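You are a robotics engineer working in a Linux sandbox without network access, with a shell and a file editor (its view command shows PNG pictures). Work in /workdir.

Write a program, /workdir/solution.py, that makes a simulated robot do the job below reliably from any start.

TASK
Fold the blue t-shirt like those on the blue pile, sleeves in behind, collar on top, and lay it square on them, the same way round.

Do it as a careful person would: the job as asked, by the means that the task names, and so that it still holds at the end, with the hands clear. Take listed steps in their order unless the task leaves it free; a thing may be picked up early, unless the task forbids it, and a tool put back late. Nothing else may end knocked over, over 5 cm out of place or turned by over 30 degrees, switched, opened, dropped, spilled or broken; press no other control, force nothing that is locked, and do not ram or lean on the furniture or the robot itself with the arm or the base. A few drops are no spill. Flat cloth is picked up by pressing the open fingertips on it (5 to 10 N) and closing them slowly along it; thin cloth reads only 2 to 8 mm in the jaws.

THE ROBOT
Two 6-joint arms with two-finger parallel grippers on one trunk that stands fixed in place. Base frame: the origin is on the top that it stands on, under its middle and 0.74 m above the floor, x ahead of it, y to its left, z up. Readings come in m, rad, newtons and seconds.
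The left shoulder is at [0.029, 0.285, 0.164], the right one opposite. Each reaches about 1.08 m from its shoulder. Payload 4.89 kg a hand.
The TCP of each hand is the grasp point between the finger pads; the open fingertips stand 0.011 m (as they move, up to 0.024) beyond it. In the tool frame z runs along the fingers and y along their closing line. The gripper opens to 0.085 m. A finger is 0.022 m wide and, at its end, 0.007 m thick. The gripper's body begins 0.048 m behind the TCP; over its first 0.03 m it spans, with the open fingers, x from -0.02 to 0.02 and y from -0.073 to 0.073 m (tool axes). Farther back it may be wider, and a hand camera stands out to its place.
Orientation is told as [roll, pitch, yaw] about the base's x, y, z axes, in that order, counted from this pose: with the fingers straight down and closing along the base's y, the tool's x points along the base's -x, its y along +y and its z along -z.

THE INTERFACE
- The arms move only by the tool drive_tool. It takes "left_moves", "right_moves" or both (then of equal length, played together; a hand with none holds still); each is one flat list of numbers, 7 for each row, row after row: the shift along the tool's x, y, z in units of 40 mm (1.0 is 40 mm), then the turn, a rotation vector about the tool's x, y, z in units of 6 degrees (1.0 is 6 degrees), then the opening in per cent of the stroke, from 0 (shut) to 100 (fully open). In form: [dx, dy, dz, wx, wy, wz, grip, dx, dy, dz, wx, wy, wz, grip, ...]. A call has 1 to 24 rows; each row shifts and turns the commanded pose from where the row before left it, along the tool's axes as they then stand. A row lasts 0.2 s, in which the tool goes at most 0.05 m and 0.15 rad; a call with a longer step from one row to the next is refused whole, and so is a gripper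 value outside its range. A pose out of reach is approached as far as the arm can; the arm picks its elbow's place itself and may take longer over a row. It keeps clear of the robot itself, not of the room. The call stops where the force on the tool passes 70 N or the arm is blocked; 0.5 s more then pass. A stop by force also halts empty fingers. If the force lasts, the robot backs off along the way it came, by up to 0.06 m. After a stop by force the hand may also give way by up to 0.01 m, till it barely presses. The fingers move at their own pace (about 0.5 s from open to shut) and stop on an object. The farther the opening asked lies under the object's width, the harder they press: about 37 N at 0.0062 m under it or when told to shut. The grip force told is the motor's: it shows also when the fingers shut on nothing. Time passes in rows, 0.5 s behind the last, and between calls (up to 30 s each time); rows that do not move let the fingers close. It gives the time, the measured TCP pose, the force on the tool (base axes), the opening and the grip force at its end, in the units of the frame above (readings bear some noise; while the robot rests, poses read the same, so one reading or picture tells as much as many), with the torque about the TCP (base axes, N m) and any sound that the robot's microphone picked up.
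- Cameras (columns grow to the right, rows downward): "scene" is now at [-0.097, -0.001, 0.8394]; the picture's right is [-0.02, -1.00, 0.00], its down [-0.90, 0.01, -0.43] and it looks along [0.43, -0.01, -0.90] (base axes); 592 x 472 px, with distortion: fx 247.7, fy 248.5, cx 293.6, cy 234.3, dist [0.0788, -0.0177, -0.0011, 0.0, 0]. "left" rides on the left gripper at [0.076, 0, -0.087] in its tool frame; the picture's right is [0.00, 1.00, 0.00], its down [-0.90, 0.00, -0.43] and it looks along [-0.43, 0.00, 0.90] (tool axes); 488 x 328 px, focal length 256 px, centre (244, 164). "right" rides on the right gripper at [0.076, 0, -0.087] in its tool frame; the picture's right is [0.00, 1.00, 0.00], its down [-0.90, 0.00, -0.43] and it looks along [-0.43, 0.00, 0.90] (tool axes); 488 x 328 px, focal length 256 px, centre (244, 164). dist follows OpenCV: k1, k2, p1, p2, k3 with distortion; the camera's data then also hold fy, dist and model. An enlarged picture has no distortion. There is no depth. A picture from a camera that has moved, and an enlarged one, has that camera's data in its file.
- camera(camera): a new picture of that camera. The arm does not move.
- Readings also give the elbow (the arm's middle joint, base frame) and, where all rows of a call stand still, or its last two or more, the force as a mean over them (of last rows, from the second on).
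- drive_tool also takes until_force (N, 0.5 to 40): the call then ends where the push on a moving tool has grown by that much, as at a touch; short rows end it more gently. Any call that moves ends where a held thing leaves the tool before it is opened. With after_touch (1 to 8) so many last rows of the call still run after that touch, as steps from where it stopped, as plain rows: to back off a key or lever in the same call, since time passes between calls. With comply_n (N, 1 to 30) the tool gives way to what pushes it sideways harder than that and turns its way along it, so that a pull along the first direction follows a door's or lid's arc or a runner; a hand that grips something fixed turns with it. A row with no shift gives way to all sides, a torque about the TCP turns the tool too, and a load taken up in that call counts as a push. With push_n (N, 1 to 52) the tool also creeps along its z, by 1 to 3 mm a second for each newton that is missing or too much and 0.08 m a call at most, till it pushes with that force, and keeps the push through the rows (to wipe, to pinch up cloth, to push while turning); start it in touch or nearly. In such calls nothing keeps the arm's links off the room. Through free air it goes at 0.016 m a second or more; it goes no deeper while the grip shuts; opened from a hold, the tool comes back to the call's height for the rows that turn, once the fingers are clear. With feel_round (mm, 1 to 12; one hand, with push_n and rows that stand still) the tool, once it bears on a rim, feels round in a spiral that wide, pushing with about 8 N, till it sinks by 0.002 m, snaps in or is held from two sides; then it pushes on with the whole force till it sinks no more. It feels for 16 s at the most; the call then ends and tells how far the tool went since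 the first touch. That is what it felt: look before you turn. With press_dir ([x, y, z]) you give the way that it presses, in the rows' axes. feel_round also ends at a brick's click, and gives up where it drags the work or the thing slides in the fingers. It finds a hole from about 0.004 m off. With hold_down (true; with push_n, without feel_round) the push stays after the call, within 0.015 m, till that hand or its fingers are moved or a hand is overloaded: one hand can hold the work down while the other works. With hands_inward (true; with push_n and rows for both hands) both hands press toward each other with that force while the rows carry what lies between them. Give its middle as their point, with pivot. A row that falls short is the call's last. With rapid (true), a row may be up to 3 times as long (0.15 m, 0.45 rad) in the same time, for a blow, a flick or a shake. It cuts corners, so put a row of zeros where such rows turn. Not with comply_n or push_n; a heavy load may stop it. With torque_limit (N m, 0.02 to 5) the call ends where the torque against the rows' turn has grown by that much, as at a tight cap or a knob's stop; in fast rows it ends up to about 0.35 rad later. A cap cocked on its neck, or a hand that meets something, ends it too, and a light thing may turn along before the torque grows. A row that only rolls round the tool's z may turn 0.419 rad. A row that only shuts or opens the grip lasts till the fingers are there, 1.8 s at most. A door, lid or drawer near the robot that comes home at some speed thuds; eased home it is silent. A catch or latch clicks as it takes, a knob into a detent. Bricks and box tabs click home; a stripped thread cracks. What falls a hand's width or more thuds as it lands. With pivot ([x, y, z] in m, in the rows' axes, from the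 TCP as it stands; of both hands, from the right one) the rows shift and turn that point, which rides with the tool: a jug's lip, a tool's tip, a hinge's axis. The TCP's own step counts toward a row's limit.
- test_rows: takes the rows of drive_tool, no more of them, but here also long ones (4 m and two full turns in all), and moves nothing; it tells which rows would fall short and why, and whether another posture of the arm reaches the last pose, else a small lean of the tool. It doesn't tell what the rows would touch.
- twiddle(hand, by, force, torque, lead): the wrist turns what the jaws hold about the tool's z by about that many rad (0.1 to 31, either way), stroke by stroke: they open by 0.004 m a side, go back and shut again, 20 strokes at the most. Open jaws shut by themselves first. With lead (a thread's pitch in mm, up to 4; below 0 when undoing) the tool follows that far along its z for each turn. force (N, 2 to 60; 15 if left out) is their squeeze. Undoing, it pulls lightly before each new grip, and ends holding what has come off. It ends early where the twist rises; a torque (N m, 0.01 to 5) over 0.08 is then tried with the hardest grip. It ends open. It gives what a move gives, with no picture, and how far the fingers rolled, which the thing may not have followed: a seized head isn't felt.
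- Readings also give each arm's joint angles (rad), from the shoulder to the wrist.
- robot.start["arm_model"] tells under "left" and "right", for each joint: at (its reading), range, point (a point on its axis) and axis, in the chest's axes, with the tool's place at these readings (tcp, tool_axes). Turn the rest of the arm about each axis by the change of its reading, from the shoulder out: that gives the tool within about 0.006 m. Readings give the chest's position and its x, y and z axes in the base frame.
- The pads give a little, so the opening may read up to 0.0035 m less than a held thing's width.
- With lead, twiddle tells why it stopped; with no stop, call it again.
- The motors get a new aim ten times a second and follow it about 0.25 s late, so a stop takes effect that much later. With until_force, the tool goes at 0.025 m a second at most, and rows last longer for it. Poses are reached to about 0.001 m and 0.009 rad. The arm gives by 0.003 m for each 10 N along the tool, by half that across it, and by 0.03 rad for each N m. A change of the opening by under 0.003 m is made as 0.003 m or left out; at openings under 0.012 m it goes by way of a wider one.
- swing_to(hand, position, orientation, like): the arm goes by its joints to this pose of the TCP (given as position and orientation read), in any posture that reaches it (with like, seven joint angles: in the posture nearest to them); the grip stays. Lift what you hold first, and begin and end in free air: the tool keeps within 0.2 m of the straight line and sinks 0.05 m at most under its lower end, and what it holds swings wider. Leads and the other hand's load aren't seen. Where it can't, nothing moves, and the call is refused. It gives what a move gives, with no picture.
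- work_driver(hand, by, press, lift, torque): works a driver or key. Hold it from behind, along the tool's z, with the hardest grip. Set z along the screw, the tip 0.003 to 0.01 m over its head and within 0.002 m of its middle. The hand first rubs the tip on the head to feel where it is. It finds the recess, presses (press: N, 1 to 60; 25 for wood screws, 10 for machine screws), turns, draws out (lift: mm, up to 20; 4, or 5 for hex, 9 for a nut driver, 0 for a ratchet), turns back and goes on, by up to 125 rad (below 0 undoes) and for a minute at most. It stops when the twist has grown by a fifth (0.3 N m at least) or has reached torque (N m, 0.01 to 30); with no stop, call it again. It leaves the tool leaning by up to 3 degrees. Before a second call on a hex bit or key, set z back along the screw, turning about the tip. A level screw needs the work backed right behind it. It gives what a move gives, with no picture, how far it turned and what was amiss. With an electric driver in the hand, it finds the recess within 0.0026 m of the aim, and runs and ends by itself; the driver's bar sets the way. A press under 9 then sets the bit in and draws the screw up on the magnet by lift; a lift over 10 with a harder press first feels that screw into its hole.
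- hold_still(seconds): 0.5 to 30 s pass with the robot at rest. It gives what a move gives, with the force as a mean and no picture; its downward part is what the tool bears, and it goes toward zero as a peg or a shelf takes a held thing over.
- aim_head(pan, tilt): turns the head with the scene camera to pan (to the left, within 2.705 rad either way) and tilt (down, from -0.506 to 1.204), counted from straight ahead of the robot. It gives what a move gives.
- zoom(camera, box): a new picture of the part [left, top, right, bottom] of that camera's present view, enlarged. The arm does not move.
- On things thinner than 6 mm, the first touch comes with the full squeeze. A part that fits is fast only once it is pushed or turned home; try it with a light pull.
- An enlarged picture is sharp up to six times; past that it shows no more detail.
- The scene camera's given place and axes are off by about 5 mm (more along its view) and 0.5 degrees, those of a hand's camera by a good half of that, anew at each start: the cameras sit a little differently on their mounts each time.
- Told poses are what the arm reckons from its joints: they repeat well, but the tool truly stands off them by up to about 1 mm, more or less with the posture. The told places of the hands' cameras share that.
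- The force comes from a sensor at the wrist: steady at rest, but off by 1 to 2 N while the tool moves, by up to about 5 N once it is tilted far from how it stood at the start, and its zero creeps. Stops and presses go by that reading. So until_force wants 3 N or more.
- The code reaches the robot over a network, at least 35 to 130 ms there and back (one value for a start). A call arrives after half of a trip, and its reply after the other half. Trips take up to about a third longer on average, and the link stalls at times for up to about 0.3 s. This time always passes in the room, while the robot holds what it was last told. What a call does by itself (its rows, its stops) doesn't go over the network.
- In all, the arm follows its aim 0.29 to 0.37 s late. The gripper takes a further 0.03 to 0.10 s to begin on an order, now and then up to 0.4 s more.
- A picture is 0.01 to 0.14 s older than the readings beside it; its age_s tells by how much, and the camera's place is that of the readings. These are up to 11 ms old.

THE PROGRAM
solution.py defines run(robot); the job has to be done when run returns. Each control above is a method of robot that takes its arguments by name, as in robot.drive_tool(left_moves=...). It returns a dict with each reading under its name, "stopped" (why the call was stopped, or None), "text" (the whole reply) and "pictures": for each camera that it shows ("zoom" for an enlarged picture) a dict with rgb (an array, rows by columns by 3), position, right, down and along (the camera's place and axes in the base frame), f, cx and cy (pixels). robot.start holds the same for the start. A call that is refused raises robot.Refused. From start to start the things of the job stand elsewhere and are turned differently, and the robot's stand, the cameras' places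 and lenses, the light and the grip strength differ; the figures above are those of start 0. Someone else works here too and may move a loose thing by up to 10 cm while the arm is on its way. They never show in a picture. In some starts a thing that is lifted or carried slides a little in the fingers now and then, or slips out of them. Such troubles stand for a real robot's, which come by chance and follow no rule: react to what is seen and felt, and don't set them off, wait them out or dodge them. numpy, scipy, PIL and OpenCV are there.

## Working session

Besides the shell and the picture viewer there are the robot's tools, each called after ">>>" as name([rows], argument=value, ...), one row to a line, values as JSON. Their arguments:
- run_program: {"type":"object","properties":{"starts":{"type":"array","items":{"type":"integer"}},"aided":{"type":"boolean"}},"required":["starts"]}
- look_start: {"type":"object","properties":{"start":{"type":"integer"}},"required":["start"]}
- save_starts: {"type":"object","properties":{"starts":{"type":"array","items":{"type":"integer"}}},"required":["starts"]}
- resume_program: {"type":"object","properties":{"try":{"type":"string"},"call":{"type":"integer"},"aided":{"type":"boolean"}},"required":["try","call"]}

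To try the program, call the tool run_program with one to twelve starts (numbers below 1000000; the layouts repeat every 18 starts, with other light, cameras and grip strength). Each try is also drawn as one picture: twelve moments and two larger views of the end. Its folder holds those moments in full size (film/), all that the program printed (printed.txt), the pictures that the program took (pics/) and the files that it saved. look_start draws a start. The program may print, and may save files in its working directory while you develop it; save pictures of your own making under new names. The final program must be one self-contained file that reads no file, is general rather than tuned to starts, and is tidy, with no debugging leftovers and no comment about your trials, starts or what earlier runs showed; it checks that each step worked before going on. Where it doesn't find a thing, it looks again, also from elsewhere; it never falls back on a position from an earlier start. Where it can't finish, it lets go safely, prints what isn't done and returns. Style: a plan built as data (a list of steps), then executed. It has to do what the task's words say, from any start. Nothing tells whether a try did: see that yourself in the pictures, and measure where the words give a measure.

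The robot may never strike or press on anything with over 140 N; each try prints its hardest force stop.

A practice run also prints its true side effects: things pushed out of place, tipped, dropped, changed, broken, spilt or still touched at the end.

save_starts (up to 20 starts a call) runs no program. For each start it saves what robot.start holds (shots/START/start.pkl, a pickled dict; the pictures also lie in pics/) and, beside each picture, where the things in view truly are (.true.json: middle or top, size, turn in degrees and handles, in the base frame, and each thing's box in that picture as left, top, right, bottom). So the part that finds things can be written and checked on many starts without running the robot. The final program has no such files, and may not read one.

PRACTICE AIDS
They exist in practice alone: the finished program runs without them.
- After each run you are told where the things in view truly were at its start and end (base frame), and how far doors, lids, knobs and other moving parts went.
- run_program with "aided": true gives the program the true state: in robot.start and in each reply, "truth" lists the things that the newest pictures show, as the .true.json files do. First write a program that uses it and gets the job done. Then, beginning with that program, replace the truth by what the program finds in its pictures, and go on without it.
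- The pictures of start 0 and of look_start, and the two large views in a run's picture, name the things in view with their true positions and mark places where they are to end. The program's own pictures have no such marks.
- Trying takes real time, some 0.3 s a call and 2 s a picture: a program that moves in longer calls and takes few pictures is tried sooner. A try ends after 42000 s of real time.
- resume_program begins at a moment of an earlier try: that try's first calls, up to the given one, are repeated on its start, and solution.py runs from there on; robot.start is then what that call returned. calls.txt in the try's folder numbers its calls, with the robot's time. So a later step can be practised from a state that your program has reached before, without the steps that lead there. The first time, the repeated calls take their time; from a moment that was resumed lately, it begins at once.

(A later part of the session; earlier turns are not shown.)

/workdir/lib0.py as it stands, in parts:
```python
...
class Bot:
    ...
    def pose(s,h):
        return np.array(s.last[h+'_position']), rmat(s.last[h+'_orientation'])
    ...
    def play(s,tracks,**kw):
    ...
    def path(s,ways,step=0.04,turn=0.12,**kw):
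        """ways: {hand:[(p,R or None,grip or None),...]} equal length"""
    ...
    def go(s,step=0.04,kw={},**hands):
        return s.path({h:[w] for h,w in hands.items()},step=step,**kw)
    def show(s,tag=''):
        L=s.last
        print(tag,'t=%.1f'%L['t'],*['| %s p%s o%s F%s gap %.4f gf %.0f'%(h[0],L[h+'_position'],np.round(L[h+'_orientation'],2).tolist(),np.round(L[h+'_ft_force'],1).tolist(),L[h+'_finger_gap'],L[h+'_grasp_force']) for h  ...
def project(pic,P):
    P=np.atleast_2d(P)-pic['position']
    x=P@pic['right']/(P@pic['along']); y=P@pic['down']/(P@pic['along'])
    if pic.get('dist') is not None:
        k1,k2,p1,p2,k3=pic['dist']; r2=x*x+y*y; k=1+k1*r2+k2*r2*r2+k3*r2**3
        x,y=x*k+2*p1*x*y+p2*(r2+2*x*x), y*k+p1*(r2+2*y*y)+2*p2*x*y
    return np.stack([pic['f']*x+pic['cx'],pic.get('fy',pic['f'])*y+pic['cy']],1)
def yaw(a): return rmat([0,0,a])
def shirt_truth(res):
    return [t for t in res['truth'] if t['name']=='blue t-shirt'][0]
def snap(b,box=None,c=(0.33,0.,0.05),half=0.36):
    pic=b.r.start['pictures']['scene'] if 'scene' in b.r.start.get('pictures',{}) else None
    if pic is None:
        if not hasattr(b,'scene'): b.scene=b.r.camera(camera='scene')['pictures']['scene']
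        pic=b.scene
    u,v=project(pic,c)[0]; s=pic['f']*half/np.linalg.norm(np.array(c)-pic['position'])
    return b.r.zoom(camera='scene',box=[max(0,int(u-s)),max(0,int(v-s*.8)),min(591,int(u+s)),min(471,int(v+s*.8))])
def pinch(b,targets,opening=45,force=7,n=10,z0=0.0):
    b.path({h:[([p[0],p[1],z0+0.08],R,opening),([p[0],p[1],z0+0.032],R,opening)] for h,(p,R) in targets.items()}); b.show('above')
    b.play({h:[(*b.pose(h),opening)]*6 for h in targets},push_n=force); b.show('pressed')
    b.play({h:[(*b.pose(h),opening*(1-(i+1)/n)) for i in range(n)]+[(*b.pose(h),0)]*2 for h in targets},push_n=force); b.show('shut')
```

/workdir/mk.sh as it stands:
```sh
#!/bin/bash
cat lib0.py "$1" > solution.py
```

View /workdir/my/m.png

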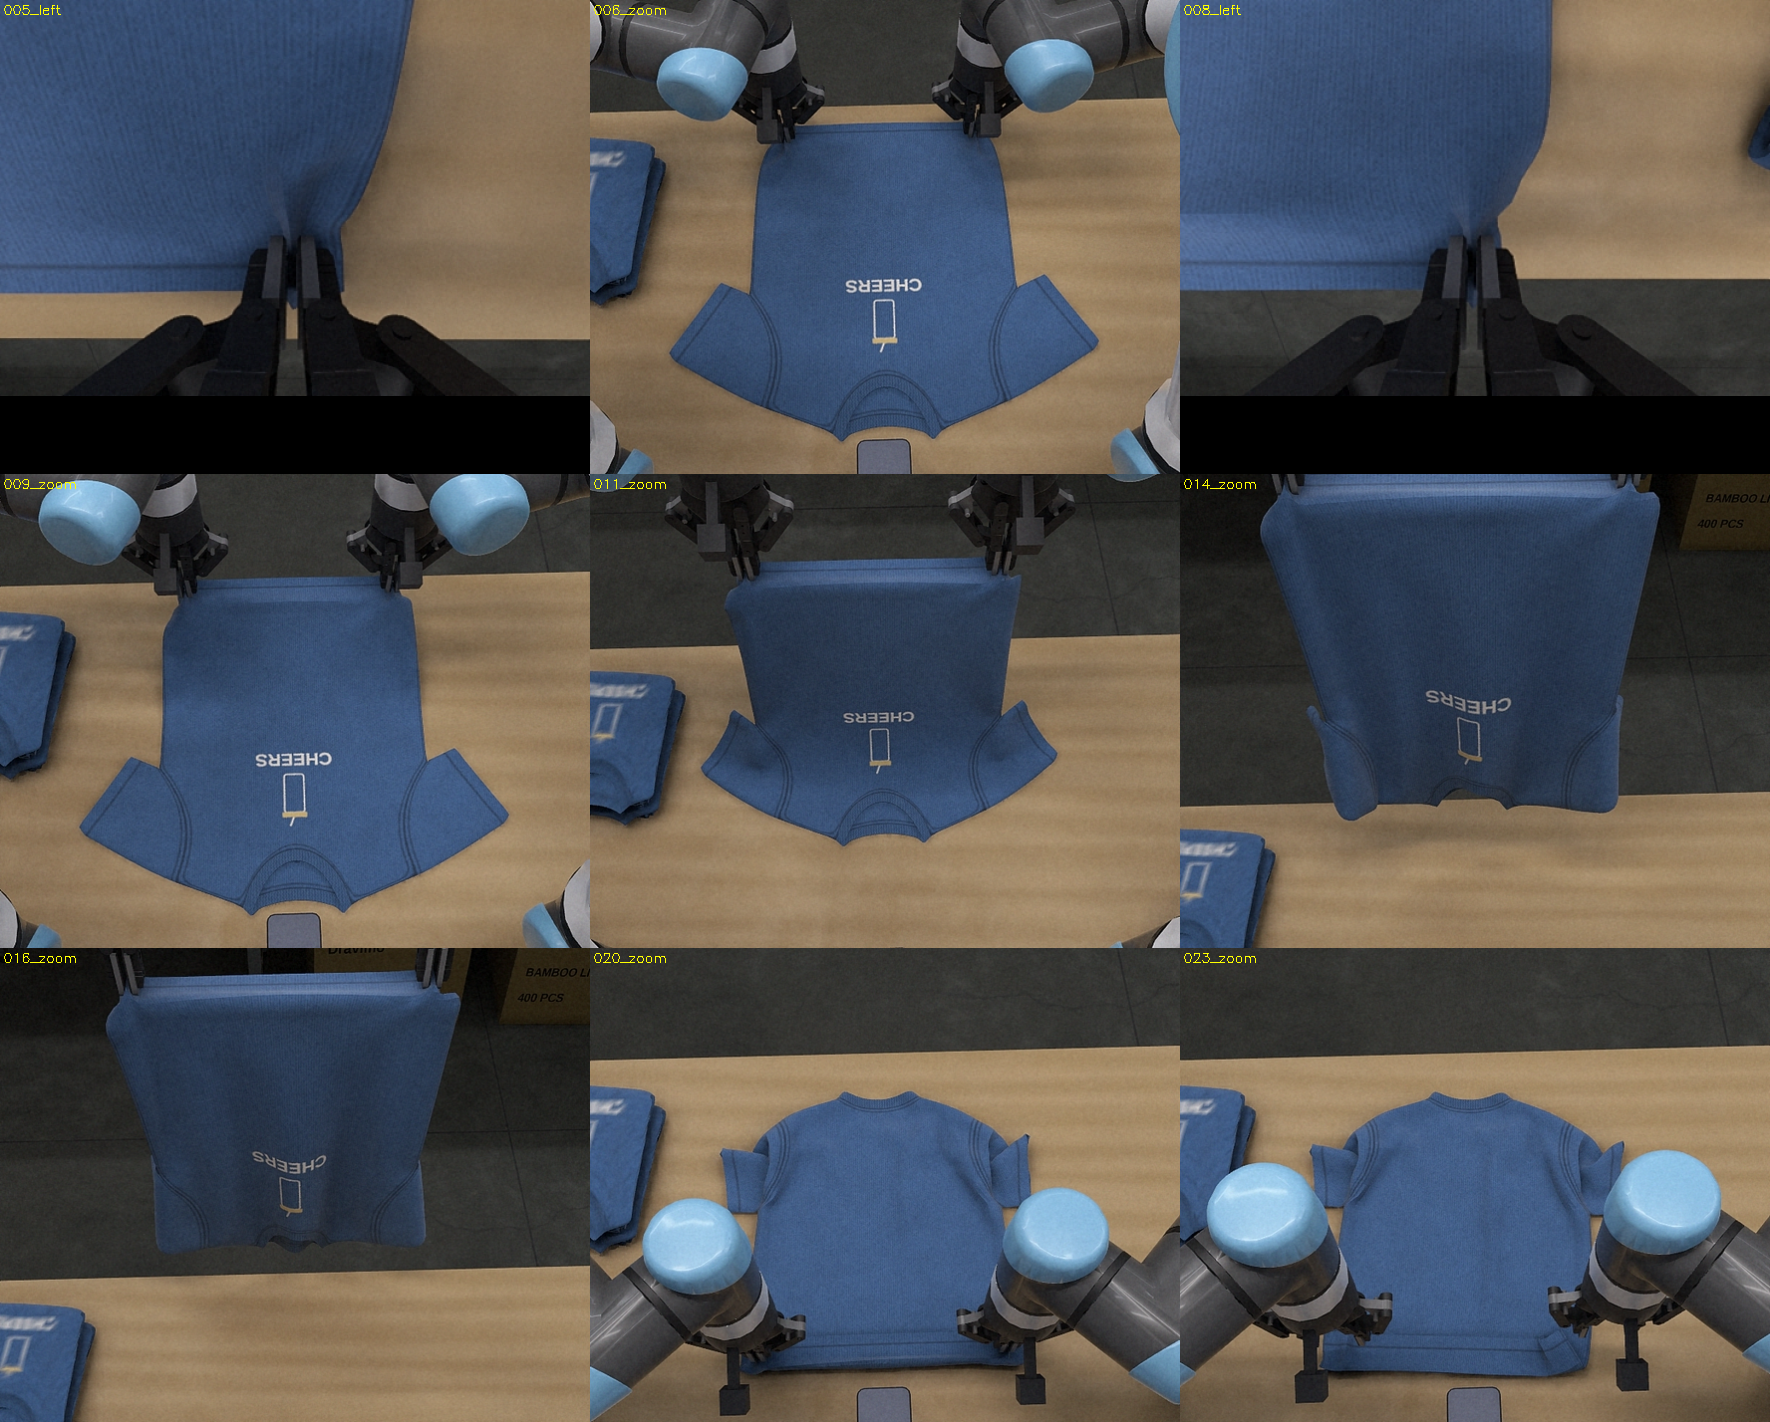

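```bash
cd /workdir; R=$(ls -d runs/* | tail -1); head -8 $R/printed.txt; cat $R/calls.txt; ls -l --time-style=full-iso $R/pics/*.png $R/film | awk '{print $7,$9}'; cat $R/pics/023_zoom.json
```

```text
above t=2.3 | l p[0.5197, 0.1255, 0.0321] o[-0.0, -0.0, 0.0] F[-0.4, -0.5, 0.0] gap 0.0389 gf 0 | r p[0.5202, -0.1366, 0.0318] o[-0.0, 0.0, 0.0] F[-1.5, 0.1, 0.4] gap 0.0389 gf 0
pressed t=4.2 | l p[0.5201, 0.1253, 0.0251] o[-0.0, -0.0, 0.0] F[-2.0, 0.3, 8.1] gap 0.0389 gf 1 | r p[0.5201, -0.1369, 0.0247] o[0.0, -0.0, -0.0] F[-0.7, 0.2, 7.4] gap 0.0389 gf 0
shut t=8.3 | l p[0.5201, 0.1243, 0.0269] o[-0.01, -0.0, -0.0] F[0.0, -4.6, 6.9] gap 0.0037 gf 27 | r p[0.5203, -0.1356, 0.0263] o[0.0, -0.0, 0.0] F[0.3, 2.6, 6.7] gap 0.0039 gf 28
 t=9.6 | l p[0.4999, 0.1261, 0.0962] o[-0.0, -0.0, -0.0] F[-0.4, -3.6, -0.2] gap 0.0037 gf 28 | r p[0.4992, -0.1371, 0.0962] o[0.0, 0.0, 0.0] F[-0.4, 3.6, -0.4] gap 0.0039 gf 28
 t=11.6 | l p[0.4501, 0.138, 0.3004] o[-0.0, 0.0, -0.0] F[-0.5, -7.5, -0.3] gap 0.0039 gf 28 | r p[0.449, -0.1375, 0.3001] o[0.01, 0.0, 0.0] F[-0.5, 7.2, -1.3] gap 0.0039 gf 28
 t=13.6 | l p[0.5004, 0.1385, 0.5198] o[0.0, 0.0, 0.0] F[-0.9, -8.2, 0.1] gap 0.0039 gf 27 | r p[0.4999, -0.1374, 0.5204] o[0.0, 0.0, 0.0] F[-0.8, 8.3, -1.2] gap 0.0039 gf 27
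{'name': 'blue t-shirt', 'centre': [0.475, -0.001, 0.309], 'corners': [[0.524, -0.148, 0.481], [0.52, 0.151, 0.476], [0.416, 0.151, 0.168], [0.42, -0.173, 0.169]], 'top_z': 0.509, 'own_corners': [[0.524, -0.148, 0.481], [0.52, 0.151, 0.476], [0.474, 0.172, 0.165], [0.481, -0.17, 0.17]], 'lies_open': 0.17, 'neck': [0.501, -0.002, 0.111]}
 t=14.9 | l p[0.5597, 0.1394, 0.4602] o[-0.0, 0.0, 0.0] F[-0.6, -10.1, -0.1] gap 0.0039 gf 28 | r p[0.5604, -0.1405, 0.4608] o[0.0, 0.0, 0.0] F[-0.1, 9.4, 0.4] gap 0.0039 gf 28
1 2.3 s drive_tool
2 4.2 s drive_tool
3 8.3 s drive_tool
4 8.4 s camera
5 8.4 s zoom
6 9.6 s drive_tool
7 9.6 s camera
8 9.7 s zoom
9 11.6 s drive_tool
10 11.6 s zoom
11 13.6 s drive_tool
12 13.6 s zoom
13 14.9 s drive_tool
14 15.0 s zoom
15 20.5 s drive_tool
16 21.7 s drive_tool
17 21.8 s zoom
18 23.4 s drive_tool
19 24.7 s drive_tool
20 26.4 s zoom
00:00:00.000000000 runs/003_start5/pics/000_left.png
00:00:00.000000000 runs/003_start5/pics/000_right.png
00:00:00.000000000 runs/003_start5/pics/000_scene.png
00:00:00.000000000 runs/003_start5/pics/005_left.png
00:00:00.000000000 runs/003_start5/pics/006_zoom.png
00:00:00.000000000 runs/003_start5/pics/008_left.png
00:00:00.000000000 runs/003_start5/pics/009_zoom.png
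00:00:00.000000000 runs/003_start5/pics/011_zoom.png
00:00:00.000000000 runs/003_start5/pics/014_zoom.png
00:00:00.000000000 runs/003_start5/pics/016_zoom.png
00:00:00.000000000 runs/003_start5/pics/020_zoom.png
00:00:00.000000000 runs/003_start5/pics/023_zoom.png
 
 
 
00:00:00.000000000 00_0s.png
00:00:00.000000000 01_0s.png
00:00:00.000000000 02_8s.png
00:00:00.000000000 03_8s.png
00:00:00.000000000 04_14s.png
00:00:00.000000000 05_14s.png
00:00:00.000000000 06_20s.png
00:00:00.000000000 07_20s.png
00:00:00.000000000 08_26s.png
00:00:00.000000000 09_26s.png
00:00:00.000000000 10_26s.png
00:00:00.000000000 11_26s.png
{"position": [-0.0972, -0.0015, 0.8389], "right": [-0.0259, -0.9997, 0.0001], "down": [-0.906, 0.0234, -0.4226], "along": [0.4224, -0.011, -0.9063], "f": 746.3, "cx": 307.8, "cy": 284.0, "age_s": 0.02}
```

View /workdir/runs/003_start5/film.png

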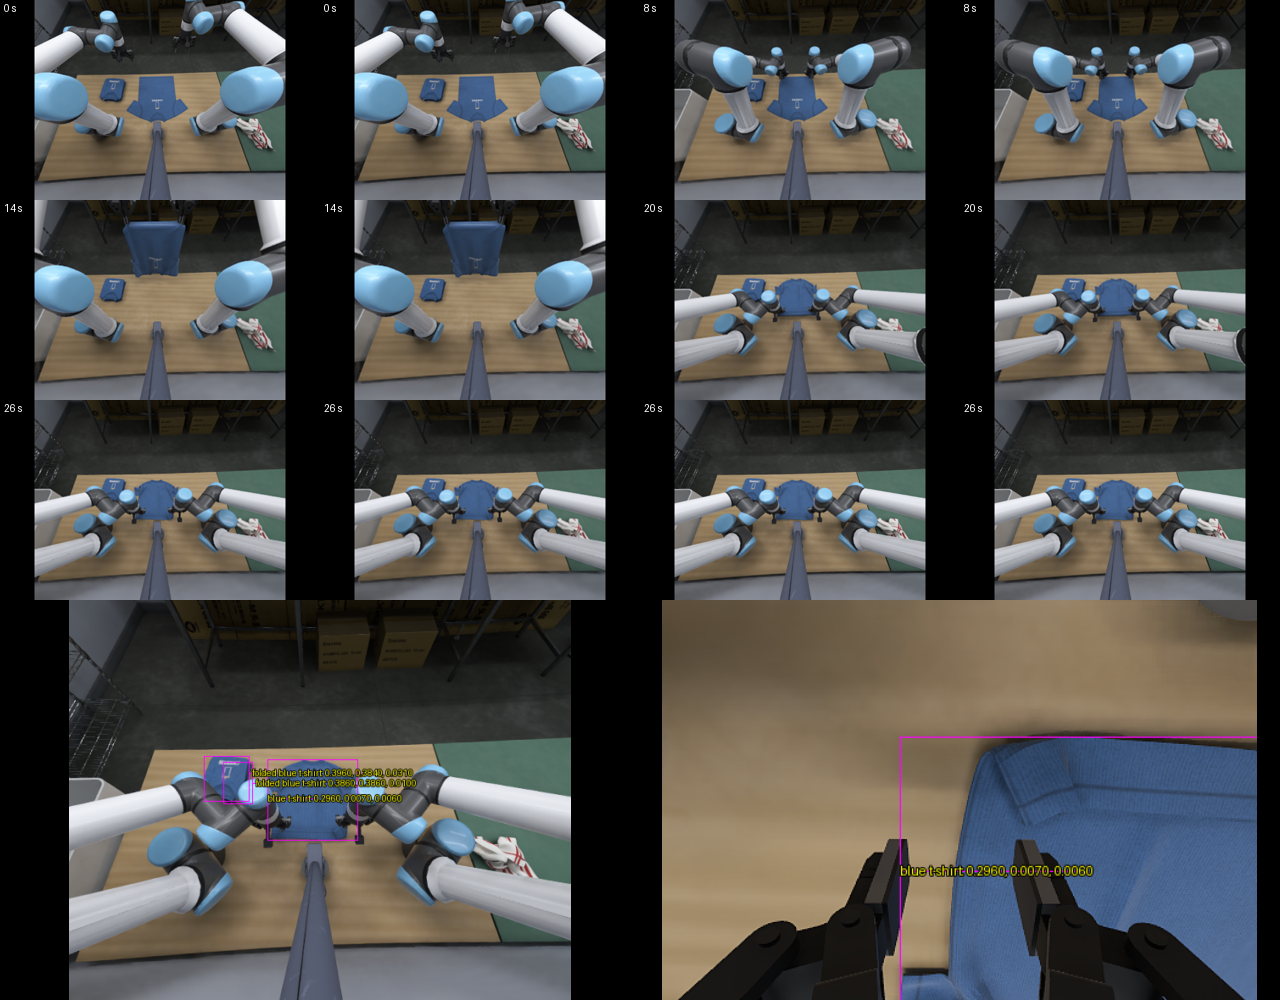

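```bash
cd /workdir; which gcc g++ cc clang tcc rustc go; python3 -c "
import scipy,numpy,cv2,PIL;print(scipy.__version__,numpy.__version__,cv2.__version__)
import importlib
for m in ['numba','matplotlib','mujoco','torch','skimage']:
    print(m, importlib.util.find_spec(m) is not None)
"
cat > kin.py <<'EOF'
import pickle, numpy as np
from lib0 import *
D=pickle.load(open('/workdir/shots/0/start.pkl','rb'))
def fk(h,q):
    m=D['arm_model'][h]; R=np.eye(3); t=np.array([0,0,0.164]); pts=[]; ax=[]
    for i in range(7):
        a=np.array(m['axis'][i]); p=np.array(m['point'][i])
        pts.append(R@p+t); ax.append(R@a)
        if i==2: continue
        Q=Rot.from_rotvec(a/np.linalg.norm(a)*(q[i]-m['at'][i])).as_matrix()
        t=t+R@(p-Q@p); R=R@Q
    return R@np.array(m['tcp'])+t, R@np.array(m['tool_axes']).T, np.array(pts), np.array(ax)
def ik(h,p,R,q=None):
    m=D['arm_model'][h]
    q=np.array(m['at'] if q is None else q,float)
    for it in range(200):
        P,Q,pts,ax=fk(h,q)
        e=np.r_[p-P,0.3*Rot.from_matrix(R@Q.T).as_rotvec()]
        if np.linalg.norm(e)<2e-4: break
        J=np.vstack([np.cross(ax,P-pts).T,0.3*ax.T])
        d=J.T@np.linalg.solve(J@J.T+1e-4*np.eye(6),e)
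        q+=d*min(1,0.25/np.abs(d).max())
        q=np.clip(q,*np.array(m['range']).T)
    return q,np.linalg.norm(e),pts
EOF
python3 -c "
from kin import *
np.set_printoptions(precision=3,suppress=True,linewidth=150)
q,e,pts=ik('left',np.array([0.141,0.142,0.0975]),yaw(0)); print(q,e);print(pts)
q,e,pts=ik('left',np.array([0.141,0.142,0.04]),yaw(0)); print(q,e);print(pts[3])
print('elbow x for left, vertical, z=0.03')
for x in np.arange(0.1,0.6,0.05):
    s=''
    for y in np.arange(-0.3,0.56,0.07):
        q,e,pts=ik('left',np.array([x,y,0.03]),yaw(0))
        s+=' %5.2f/%3.1f'%(pts[3][0],q[3]) if e<1e-3 else '     ---  '
    print('%.2f'%x,s)
print(np.arange(-0.3,0.56,0.07))
# top view
pic=D['pictures']['scene']
X,Y=np.meshgrid(np.arange(0.8,-0.6,-0.002),np.arange(1.0,-1.0,-0.002),indexing='ij')
uv=project(pic,np.stack([X,Y,0*X],-1).reshape(-1,3)).reshape(*X.shape,2).astype(np.float32)
im=cv2.remap(pic['rgb'][:,:,::-1],uv,None,cv2.INTER_LINEAR)
for x in np.arange(-0.5,0.8,0.1):
    r=int(round((0.8-x)/0.002)); cv2.line(im,(0,r),(25,r),(0,255,255)); cv2.putText(im,'%.1f'%x,(28,r+4),0,0.4,(0,255,255))
for y in np.arange(-0.9,1,0.1):
    c=int(round((1-y)/0.002)); cv2.line(im,(c,0),(c,25),(0,255,255)); cv2.putText(im,'%.1f'%y,(c-10,38),0,0.4,(0,255,255))
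cv2.imwrite('my/m.png',im)
"
```

```text
1.16.1 2.3.5 4.12.0
numba False
matplotlib False
mujoco True
torch False
skimage False
[ 0.806 -0.417  0.     2.563  2.145  1.571  0.806] 3.2007337777547683e-06
[[ 0.06   0.42   0.164]
 [-0.04   0.324  0.164]
 [-0.04   0.324  0.164]
 [-0.064  0.54   0.553]
 [ 0.163  0.302  0.34 ]
 [ 0.072  0.214  0.34 ]
 [ 0.141  0.142  0.24 ]]
[ 0.806 -0.242  0.     2.663  2.421  1.571  0.806] 1.348888048283773e-05
[-0.016  0.489  0.577]
elbow x for left, vertical, z=0.03
0.10   0.12/1.4  0.12/1.7  0.11/1.9  0.10/2.1  0.08/2.3  0.06/2.5  0.02/2.6 -0.08/2.8     ---       ---       ---       ---       ---  
0.15   0.14/1.4  0.13/1.7  0.12/1.9  0.11/2.1  0.10/2.3  0.07/2.5  0.02/2.6 -0.08/2.8     ---       ---       ---       ---       ---  
0.20   0.16/1.4  0.15/1.6  0.14/1.8  0.13/2.0  0.11/2.2  0.08/2.4  0.03/2.6 -0.05/2.7 -0.18/2.8     ---   -0.13/2.9     ---       ---  
0.25   0.18/1.3  0.17/1.6  0.16/1.8  0.14/2.0  0.13/2.2  0.10/2.4  0.05/2.5 -0.01/2.7 -0.10/2.8 -0.18/2.8     ---       ---   -0.01/2.8
0.30   0.20/1.3  0.19/1.5  0.18/1.7  0.16/1.9  0.14/2.1  0.12/2.3  0.08/2.4  0.03/2.6 -0.03/2.7 -0.08/2.8 -0.09/2.8 -0.05/2.8 -0.00/2.7
0.35   0.22/1.2  0.21/1.5  0.20/1.7  0.18/1.9  0.16/2.1  0.14/2.2  0.11/2.4  0.07/2.5  0.03/2.6 -0.00/2.6 -0.01/2.7  0.00/2.7  0.03/2.6
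0.40   0.24/1.1  0.23/1.4  0.22/1.6  0.21/1.8  0.19/2.0  0.17/2.1  0.14/2.3  0.11/2.4  0.08/2.5  0.06/2.5  0.05/2.6  0.05/2.5  0.07/2.5
0.45   0.26/1.0  0.25/1.3  0.24/1.5  0.23/1.7  0.21/1.9  0.19/2.0  0.17/2.2  0.15/2.3  0.12/2.3  0.10/2.4  0.09/2.4  0.10/2.4  0.10/2.4
0.50   0.29/0.9  0.28/1.2  0.27/1.4  0.25/1.6  0.24/1.8  0.22/1.9  0.20/2.0  0.18/2.1  0.16/2.2  0.15/2.3  0.14/2.3  0.14/2.3  0.14/2.3
0.55   0.31/0.7  0.30/1.0  0.29/1.3  0.28/1.5  0.26/1.6  0.25/1.8  0.23/1.9  0.21/2.0  0.20/2.1  0.19/2.1  0.18/2.2  0.17/2.2  0.18/2.1
[-0.3  -0.23 -0.16 -0.09 -0.02  0.05  0.12  0.19  0.26  0.33  0.4   0.47  0.54]which: no gcc in (/usr/local/sbin:/usr/local/bin:/usr/sbin:/usr/bin:/sbin:/bin)
which: no g++ in (/usr/local/sbin:/usr/local/bin:/usr/sbin:/usr/bin:/sbin:/bin)
which: no cc in (/usr/local/sbin:/usr/local/bin:/usr/sbin:/usr/bin:/sbin:/bin)
which: no clang in (/usr/local/sbin:/usr/local/bin:/usr/sbin:/usr/bin:/sbin:/bin)
which: no tcc in (/usr/local/sbin:/usr/local/bin:/usr/sbin:/usr/bin:/sbin:/bin)
which: no rustc in (/usr/local/sbin:/usr/local/bin:/usr/sbin:/usr/bin:/sbin:/bin)
which: no go in (/usr/local/sbin:/usr/local/bin:/usr/sbin:/usr/bin:/sbin:/bin)
```

View /workdir/my/m.png

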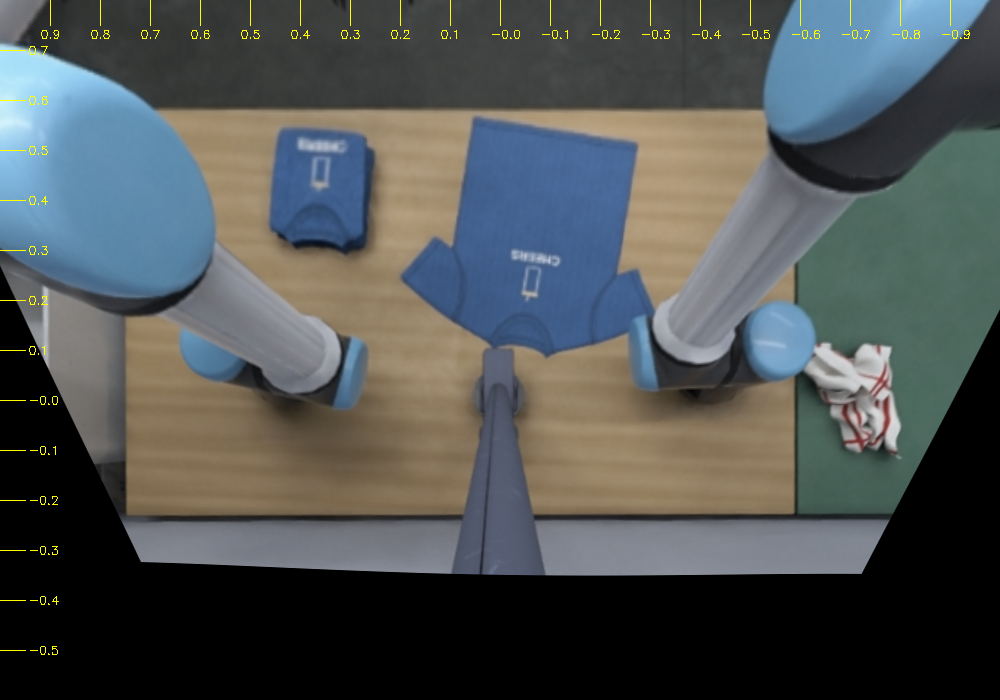

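```bash
cd /workdir; cat >> kin.py <<'EOF'
def topview(pic,x0=0.8,x1=-0.4,y0=0.9,y1=-0.7,res=0.002,z=0):
    X,Y=np.meshgrid(np.arange(x0,x1,-res),np.arange(y0,y1,-res),indexing='ij')
    uv=project(pic,np.stack([X,Y,0*X+z],-1).reshape(-1,3)).reshape(*X.shape,2).astype(np.float32)
    return cv2.remap(np.ascontiguousarray(pic['rgb'][:,:,::-1]),uv,None,cv2.INTER_LINEAR)
def loadpic(f):
    import json
    p=json.load(open(f[:-4]+'.json')); p={k:(np.array(v) if isinstance(v,list) else v) for k,v in p.items()}
    p['rgb']=cv2.imread(f)[:,:,::-1]; return p
EOF
python3 -c "
from kin import *
for i in range(18):
    d=pickle.load(open(f'shots/{i}/start.pkl','rb'))
    im=topview(d['pictures']['scene']).astype(int)
    wood=(im[...,2]-im[...,0]>25)
    out=[]
    for y in (0.22,0.15,-0.2,-0.27):
        c=int((0.9-y)/0.002); r=np.where(wood[:,c])[0]; out.append((round(0.8-r.min()*0.002,3),round(0.8-r.max()*0.002,3)))
    r=int((0.8+0.18)/0.002); c=np.where(wood[r])[0]
    print(i,np.array(out).tolist(),round(0.9-c.min()*.002,3),round(0.9-c.max()*.002,3),d['arm_model']['left']['point'][0])
p=loadpic('runs/002_start0/pics/008_right.png')
im=topview(p,0.62,0.04,0.25,-0.36,0.001,0.002)
im=im.astype(int); m=(im[...,0]-im[...,2]>40).astype(np.uint8)
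c=max(cv2.findContours(m,cv2.RETR_EXTERNAL,cv2.CHAIN_APPROX_NONE)[0],key=len)
P=cv2.approxPolyDP(c,2.0,True)[:,0]; W=np.stack([0.62-P[:,1]*.001,0.25-P[:,0]*.001],1)
hr,hl=np.array([0.505,-0.279]),np.array([0.558,0.049]); ey=(hl-hr)/np.linalg.norm(hl-hr); ex=np.array([ey[1],-ey[0]])
print(np.round(np.stack([(W-[0.103,-0.046])@ex,(W-[0.103,-0.046])@ey],1),3))
"
```

```text
0 [[0.58, -0.228], [0.58, -0.228], [0.582, -0.226], [0.58, -0.226]] 0.748 -0.588 [0.06, 0.42, 0.0]
1 [[0.564, -0.238], [0.566, -0.238], [0.568, -0.238], [0.566, -0.238]] 0.786 -0.54 [0.06, 0.42, 0.0]
2 [[0.584, -0.23], [0.584, -0.148], [0.586, -0.23], [0.586, -0.23]] 0.426 -0.59 [0.06, 0.42, 0.0]
3 [[0.576, -0.224], [0.576, -0.224], [0.576, -0.228], [0.576, -0.228]] 0.732 -0.596 [0.06, 0.42, 0.0]
4 [[0.562, -0.228], [0.56, -0.228], [0.566, -0.232], [0.566, -0.232]] 0.724 -0.596 [0.06, 0.42, 0.0]
5 [[0.57, -0.23], [0.572, -0.23], [0.574, -0.226], [0.574, -0.226]] 0.744 -0.578 [0.06, 0.42, 0.0]
6 [[0.578, -0.23], [0.58, -0.23], [0.58, -0.23], [0.58, -0.23]] 0.756 -0.588 [0.06, 0.42, 0.0]
7 [[0.562, -0.224], [0.564, -0.224], [0.568, -0.23], [0.57, -0.23]] 0.738 -0.596 [0.06, 0.42, 0.0]
8 [[0.588, -0.226], [0.588, -0.224], [0.59, -0.226], [0.59, -0.226]] 0.734 -0.602 [0.06, 0.42, 0.0]
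9 [[0.574, -0.224], [0.574, -0.224], [0.576, -0.224], [0.576, -0.224]] 0.718 -0.59 [0.06, 0.42, 0.0]
10 [[0.564, -0.228], [0.564, -0.23], [0.562, -0.234], [0.562, -0.234]] 0.782 -0.54 [0.06, 0.42, 0.0]
11 [[0.582, -0.226], [0.582, -0.174], [0.582, -0.228], [0.582, -0.228]] 0.75 -0.592 [0.06, 0.42, 0.0]
12 [[0.554, -0.238], [0.556, -0.236], [0.55, -0.24], [0.55, -0.24]] 0.752 -0.578 [0.06, 0.42, 0.0]
13 [[0.564, -0.222], [0.564, -0.222], [0.57, -0.228], [0.57, -0.23]] 0.722 -0.606 [0.06, 0.42, 0.0]
14 [[0.576, -0.238], [0.576, -0.238], [0.578, -0.238], [0.578, -0.238]] 0.762 -0.59 [0.06, 0.42, 0.0]
15 [[0.58, -0.236], [0.58, -0.236], [0.582, -0.236], [0.582, -0.236]] 0.722 -0.594 [0.06, 0.42, 0.0]
16 [[0.564, -0.226], [0.566, -0.226], [0.568, -0.228], [0.568, -0.228]] 0.728 -0.59 [0.06, 0.42, 0.0]
17 [[0.582, -0.228], [0.582, -0.228], [0.582, -0.232], [0.582, -0.232]] 0.618 -0.6 [0.06, 0.42, 0.0]
[[ 0.424  0.162]
 [ 0.169  0.164]
 [ 0.163  0.167]
 [ 0.178  0.199]
 [ 0.177  0.205]
 [ 0.095  0.256]
 [ 0.09   0.257]
 [ 0.08   0.247]
 [ 0.03   0.161]
 [-0.009  0.066]
 [-0.02   0.055]
 [-0.012  0.043]
 [-0.005  0.005]
 [-0.008 -0.027]
 [-0.012 -0.043]
 [-0.02  -0.052]
 [-0.01  -0.062]
 [ 0.026 -0.153]
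 [ 0.053 -0.203]
 [ 0.086 -0.254]
 [ 0.09  -0.256]
 [ 0.098 -0.254]
 [ 0.175 -0.206]
 [ 0.177 -0.198]
 [ 0.163 -0.168]
 [ 0.164 -0.165]
 [ 0.246 -0.163]
 [ 0.248 -0.153]
 [ 0.253 -0.15 ]
 [ 0.302 -0.134]
 [ 0.422 -0.163]
 [ 0.425 -0.147]
 [ 0.426  0.097]
 [ 0.418  0.147]
 [ 0.425  0.157]]
```

```bash
cd /workdir; cat >> kin.py <<'EOF'
def caps(h,q):
    P,R,pts,ax=fk(h,q); u=(pts[1]-pts[0]); u/=np.linalg.norm(u); z=R[:,2]; x=R[:,0]; y=R[:,1]
    e=pts[3]+u*0.131; w3=pts[6]-0.1*z
    return [('base',pts[0]*[1,1,0],pts[0],0.07),('sh',pts[0],pts[1]+0.02*u,0.062),('up',pts[1],e,0.055),('el',e+0.02*u,pts[3],0.062),
            ('fore',pts[3],pts[4],0.045),('w1',pts[4]-0.02*u,pts[5],0.042),('w2',pts[5]-0.2*(w3-pts[5]),w3,0.042),('w3',w3-0.025*z,P-0.11*z,0.042),
            ('grip',P-0.07*z-0.04*y,P-0.07*z+0.04*y,0.028),('fing',P-0.05*z,P+0.01*z,0.014),('cam',P-0.13*z,P-0.095*z+0.08*x,0.02)]
def segd(a,b,c,d):
    t=np.linspace(0,1,14)[:,None]; A=a+(b-a)*t; v=d-c; s=np.clip((A-c)@v/(v@v),0,1)[:,None]
    return np.linalg.norm(A-c-s*v,axis=1).min()
MAST=[(np.array([0,0,0.]),np.array([0,0,0.36]),0.035),(np.array([0,0,0.33]),np.array([-0.12,0,0.85]),0.035)]
def clear(poses,qs=None):
    """poses {hand:(p,R)} -> min clearance, what"""
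    C={};out=[];Q={}
    for h,(p,R) in poses.items():
        q,e,_=ik(h,np.array(p,float),R,None if qs is None else qs[h]); Q[h]=q
        if e>1e-3: out.append((-e-0.1,h+' reach'))
        C[h]=caps(h,q)
        for n,a,b,r in C[h]:
            out.append((min(a[0],b[0])-r+0.23,h+' '+n+' wall'))
            if n not in('base','fing'): out.append((min(a[2],b[2])-r+(0.02 if n in('grip','cam') else 0),h+' '+n+' table'))
            for c,d,s in MAST: out.append((segd(a,b,c,d)-r-s,h+' '+n+' mast'))
        for n,a,b,r in C[h][:3]:
            for m,c,d,s in C[h][5:]: out.append((segd(a,b,c,d)-r-s,h+' self '+n+' '+m))
    if len(C)==2:
        for n,a,b,r in C['left']:
            for m,c,d,s in C['right']: out.append((segd(a,b,c,d)-r-s,'L'+n+' R'+m))
    return sorted(out),Q
def cs(**poses):
    o,Q=clear(poses); return '%.3f %s; %.3f %s'%(*o[0],*o[1])
EOF
python3 -c "
from kin import *
print(cs(left=([.141,.142,.0975],yaw(0))))
print('pick, near=left, crease left/right')
for x,y in ((0.115,0.092),(0.09,0.14),(0.09,0.02),(0.09,-0.1),(0.09,-0.19)):
    for a in (0,np.pi*.99):
        print(x,y,a,'| nearL',cs(left=([x,y,.026],yaw(-a)),right=([x+.41,y,.026],yaw(0))),'| nearR',cs(right=([x,y,.026],yaw(a)),left=([x+.41,y,.026],yaw(0))))
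for ang in (0,20,35,50,90):
  a=np.radians(ang); ax=np.array([np.cos(a),-np.sin(a),0]); n=np.array([np.sin(a),np.cos(a),0])
  for c in ([0.35,0,0],[0.35,-0.05,0],[0.35,0.05,0]):
    c=np.array(c); print(ang,c)
    for d,z in ((0.13,0.37),(-0.11,0.2),(0.097,0.03)):
        print('    ',cs(left=(c-0.205*ax+d*n+[0,0,z],yaw(-a)),right=(c+0.205*ax+d*n+[0,0,z],yaw(-a))))
"
```

```text
-0.005 left el wall; 0.016 left up wall
pick, near=left, crease left/right
0.115 0.092 0 | nearL 0.043 left cam mast; 0.063 left grip mast | nearR -0.003 right w2 mast; 0.002 right w1 mast
0.115 0.092 3.1101767270538954 | nearL 0.064 left grip mast; 0.070 left w3 mast | nearR -0.003 right w2 mast; 0.002 right w1 mast
0.09 0.14 0 | nearL 0.046 left el wall; 0.050 left self up w2 | nearR -0.016 right w2 mast; -0.002 right w1 mast
0.09 0.14 3.1101767270538954 | nearL 0.046 left el wall; 0.050 left self up w2 | nearR -0.016 right w2 mast; -0.002 right w1 mast
0.09 0.02 0 | nearL -0.033 left cam mast; 0.013 left w2 mast | nearR -0.033 right cam mast; -0.001 right w2 mast
0.09 0.02 3.1101767270538954 | nearL 0.013 left w2 mast; 0.015 left w3 mast | nearR -0.001 right w2 mast; 0.013 right w1 mast
0.09 -0.1 0 | nearL -0.023 left w2 mast; -0.018 left w1 mast | nearR 0.045 right grip mast; 0.046 right cam mast
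0.09 -0.1 3.1101767270538954 | nearL -0.023 left w2 mast; -0.018 left w1 mast | nearR 0.046 right grip mast; 0.058 right w3 mast
0.09 -0.19 0 | nearL -0.009 Lw3 Rup; -0.006 Lw2 Rup | nearR -0.016 right el wall; 0.006 right up wall
0.09 -0.19 3.1101767270538954 | nearL -0.009 Lw3 Rup; -0.006 Lw3 Rsh | nearR -0.016 right el wall; 0.006 right up wall
0 [0.35 0.   0.  ]
     -0.032 left el wall; -0.011 left up wall
     0.043 left w2 mast; 0.050 left w2 mast
     0.062 left cam mast; 0.088 left el wall
0 [ 0.35 -0.05  0.  ]
     0.003 left el wall; 0.026 left up wall
     0.032 Lw3 Rup; 0.035 Lw2 Rup
     0.025 left cam mast; 0.070 left w2 mast
0 [0.35 0.05 0.  ]
     -0.073 left el wall; -0.054 left up wall
     0.033 left cam mast; 0.040 left cam mast
     0.052 left el wall; 0.056 left self up w2
20 [0.35 0.   0.  ]
     -0.064 left el wall; -0.047 left up wall
     -0.010 left cam mast; 0.002 left cam mast
     0.059 left self up w2; 0.067 left el wall
20 [ 0.35 -0.05  0.  ]
     -0.029 left el wall; -0.010 left up wall
     0.016 left cam mast; 0.025 left cam mast
     0.092 left grip table; 0.092 right grip table
20 [0.35 0.05 0.  ]
     -0.089 left el wall; -0.076 left up wall
     0.008 left cam mast; 0.017 left cam mast
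     0.013 left el wall; 0.025 left self up w2
35 [0.35 0.   0.  ]
     -0.044 left el wall; -0.031 left up wall
     0.033 left grip mast; 0.036 left cam mast
     0.056 left self up w2; 0.066 left self sh w2
35 [ 0.35 -0.05  0.  ]
     -0.021 left el wall; -0.006 left up wall
     0.003 left cam mast; 0.013 left cam mast
     0.089 left self up w2; 0.092 right grip table
35 [0.35 0.05 0.  ]
     -0.050 left el wall; -0.041 left up wall
     0.013 left el wall; 0.036 left up wall
     0.026 left self up w2; 0.036 left self sh w2
50 [0.35 0.   0.  ]
     0.003 left el wall; 0.014 left up wall
     0.006 left el wall; 0.030 left up wall
     0.074 left self up w2; 0.086 left self sh w2
50 [ 0.35 -0.05  0.  ]
     0.016 left el wall; 0.030 left up wall
     0.040 left el wall; 0.041 left grip mast
     0.092 left grip table; 0.092 right grip table
50 [0.35 0.05 0.  ]
     0.002 left el wall; 0.011 left up wall
     -0.038 left el wall; -0.016 left up wall
     0.049 left self up w2; 0.059 left self sh w2
90 [0.35 0.   0.  ]
     0.102 left sh table; 0.102 right sh table
     -0.052 left el wall; -0.052 right el wall
     0.092 right grip table; 0.092 left grip table
90 [ 0.35 -0.05  0.  ]
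     0.102 left sh table; 0.102 right sh table
     -0.080 right el wall; -0.070 right up wall
     0.092 left grip table; 0.092 right grip table
90 [0.35 0.05 0.  ]
     0.102 left sh table; 0.102 right sh table
     -0.080 left el wall; -0.070 left up wall
     0.092 left grip table; 0.092 right grip table
```

```bash
cd /workdir; python3 - <<'EOF'
s=open('lib0.py').read()
s=s[:s.index('def pinch(')]
s=s.replace("print(tag,'t=%.1f'%L['t'],","print(tag,'t=%.1f (%d)'%(L['t'],time.time()-T0),")
s=s.replace("HANDS=(","T0=time.time()\nHANDS=(")
s+='''
def pinch(b,targets,opening=36,force=7,n=5,z0=0.0,via=0.08):
    b.path({h:[([p[0],p[1],z0+via],R,opening),([p[0],p[1],z0+0.029],R,opening)] for h,(p,R) in targets.items()},step=0.048,turn=0.145); b.show('above')
    b.play({h:[(*b.pose(h),opening)]*3+[(*b.pose(h),opening*(1-(i+1)/n)) for i in range(n)] for h in targets},push_n=force); b.show('shut')
def shirt_frame(res):
    T=shirt_truth(res); c=np.array(T['own_corners']); hr,hl=c[0],c[1]
    ey=(hl-hr)*[1,1,0]; ey/=np.linalg.norm(ey); ex=np.cross(ey,[0,0,1])
    return np.array(T['neck'])*[1,1,0],ex,ey,np.arctan2(ex[1],ex[0])
def tr(res):
    T=shirt_truth(res); print('   truth',T['centre'],T['own_corners'],'neck',T['neck'],'top',T['top_z'],'open',T['lies_open'])
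def variant(robot):
    return {0.5132:5,0.5134:6,0.5812:12,0.5298:13}.get(robot.start['left_position'][0])
'''
open('lib0.py','w').write(s)
EOF
cat > e3.py <<'EOF'
def run(robot):
    b=Bot(robot); v=variant(robot); print('wall',time.strftime('%X'),v)
    o,ex,ey,a=shirt_frame(robot.start)
    pl=o+0.018*ex+0.097*ey; pr=o+0.42*ex+0.097*ey
    b.go(left=([0.25,0.1,0.2],yaw(0)),right=([0.52,0.0,0.2],yaw(1.6)),step=0.048,kw=dict(turn=0.145))
    pinch(b,{'left':(pl,yaw(a)),'right':(pr,yaw(a+np.pi-0.001))})
    robot.camera(camera='right'); snap(b)
    H=np.linalg.norm(pr-pl)/2+0.002
    def bar(x,y,z,ang):
        ax=np.array([np.cos(ang),np.sin(ang),0]); c=np.array([x,y,z])
        return (c-H*ax,yaw(ang)),(c+H*ax,yaw(ang+np.pi-0.001))
    def sweep(pts,**kw):
        w=[bar(*p) for p in pts]; b.path({'left':[u[0] for u in w],'right':[u[1] for u in w]},**kw); b.show()
    def look(z=0.1):
        robot.camera(camera='left'); robot.camera(camera='right'); tr(snap(b,c=(0.42,0,z),half=0.33))
    Q=-np.pi/2
    X=0.58 if v==5 else 0.63
    sweep([(0.34,0.07,0.10,0),(0.38,0.03,0.2,-0.25),(0.44,0.0,0.3,-0.6),(0.48,0,0.36,-0.95),(0.52,0,0.4,-1.3),(X,0,0.40,Q)],step=0.045); look(0.22)
    if v==5:
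        sweep([(0.56,0,0.37,Q),(0.43,0,0.27,Q),(0.33,0,0.21,Q)],step=0.03); look()
        sweep([(0.40,0,0.20,Q),(0.46,0,0.13,Q)],step=0.025); look()
        sweep([(0.53,0,0.06,Q),(0.55,0,0.035,Q)],step=0.02); look()
    else:
        sweep([(0.62,0,0.21,Q),(0.31,0,0.21,Q)],step=0.04); look()
        sweep([(0.38,0,0.20,Q),(0.44,0,0.13,Q)],step=0.025); look()
        sweep([(0.51,0,0.06,Q),(0.53,0,0.035,Q)],step=0.02); look()
    p=b.pose('left')[0]; q=b.pose('right')[0]
    b.path({'left':[(None,None,40),(None,None,40),(p+[0,0.03,0.03],),(p+[0,0.06,0.15],)],'right':[(None,None,40),(None,None,40),(q+[0,-0.03,0.03],),(q+[0,-0.06,0.15],)]}); b.show()
    look(0)
    print('wall',time.strftime('%X'))
EOF
./mk.sh e3.py
python3 -c "
from kin import *
H=0.203;Q=-np.pi/2
for x,y,z,ang in [(0.34,0.07,0.10,0),(0.38,0.03,0.2,-0.25),(0.44,0.0,0.3,-0.6),(0.48,0,0.36,-0.95),(0.52,0,0.4,-1.3),(0.63,0,0.40,Q),(0.31,0,0.21,Q),(0.38,0,.2,Q),(0.53,0,0.035,Q)]:
    ax=np.array([np.cos(ang),np.sin(ang),0]); c=np.array([x,y,z])
    print(cs(left=(c-H*ax,yaw(ang)),right=(c+H*ax,yaw(ang+np.pi-0.001))))
print(cs(left=([0.25,0.1,0.2],yaw(0)),right=([0.52,0.0,0.2],yaw(1.6))))
"
```

```text
0.035 left cam mast; 0.054 left el wall
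0.020 left el wall; 0.042 left up wall
0.020 left el wall; 0.038 left up wall
0.061 left el wall; 0.075 left up wall
0.102 left sh table; 0.102 right sh table
0.102 left sh table; 0.102 right sh table
0.013 left el wall; 0.013 right el wall
0.087 left el wall; 0.087 right el wall
0.097 right grip table; 0.097 left grip table
0.034 left el wall; 0.053 left up wall
```

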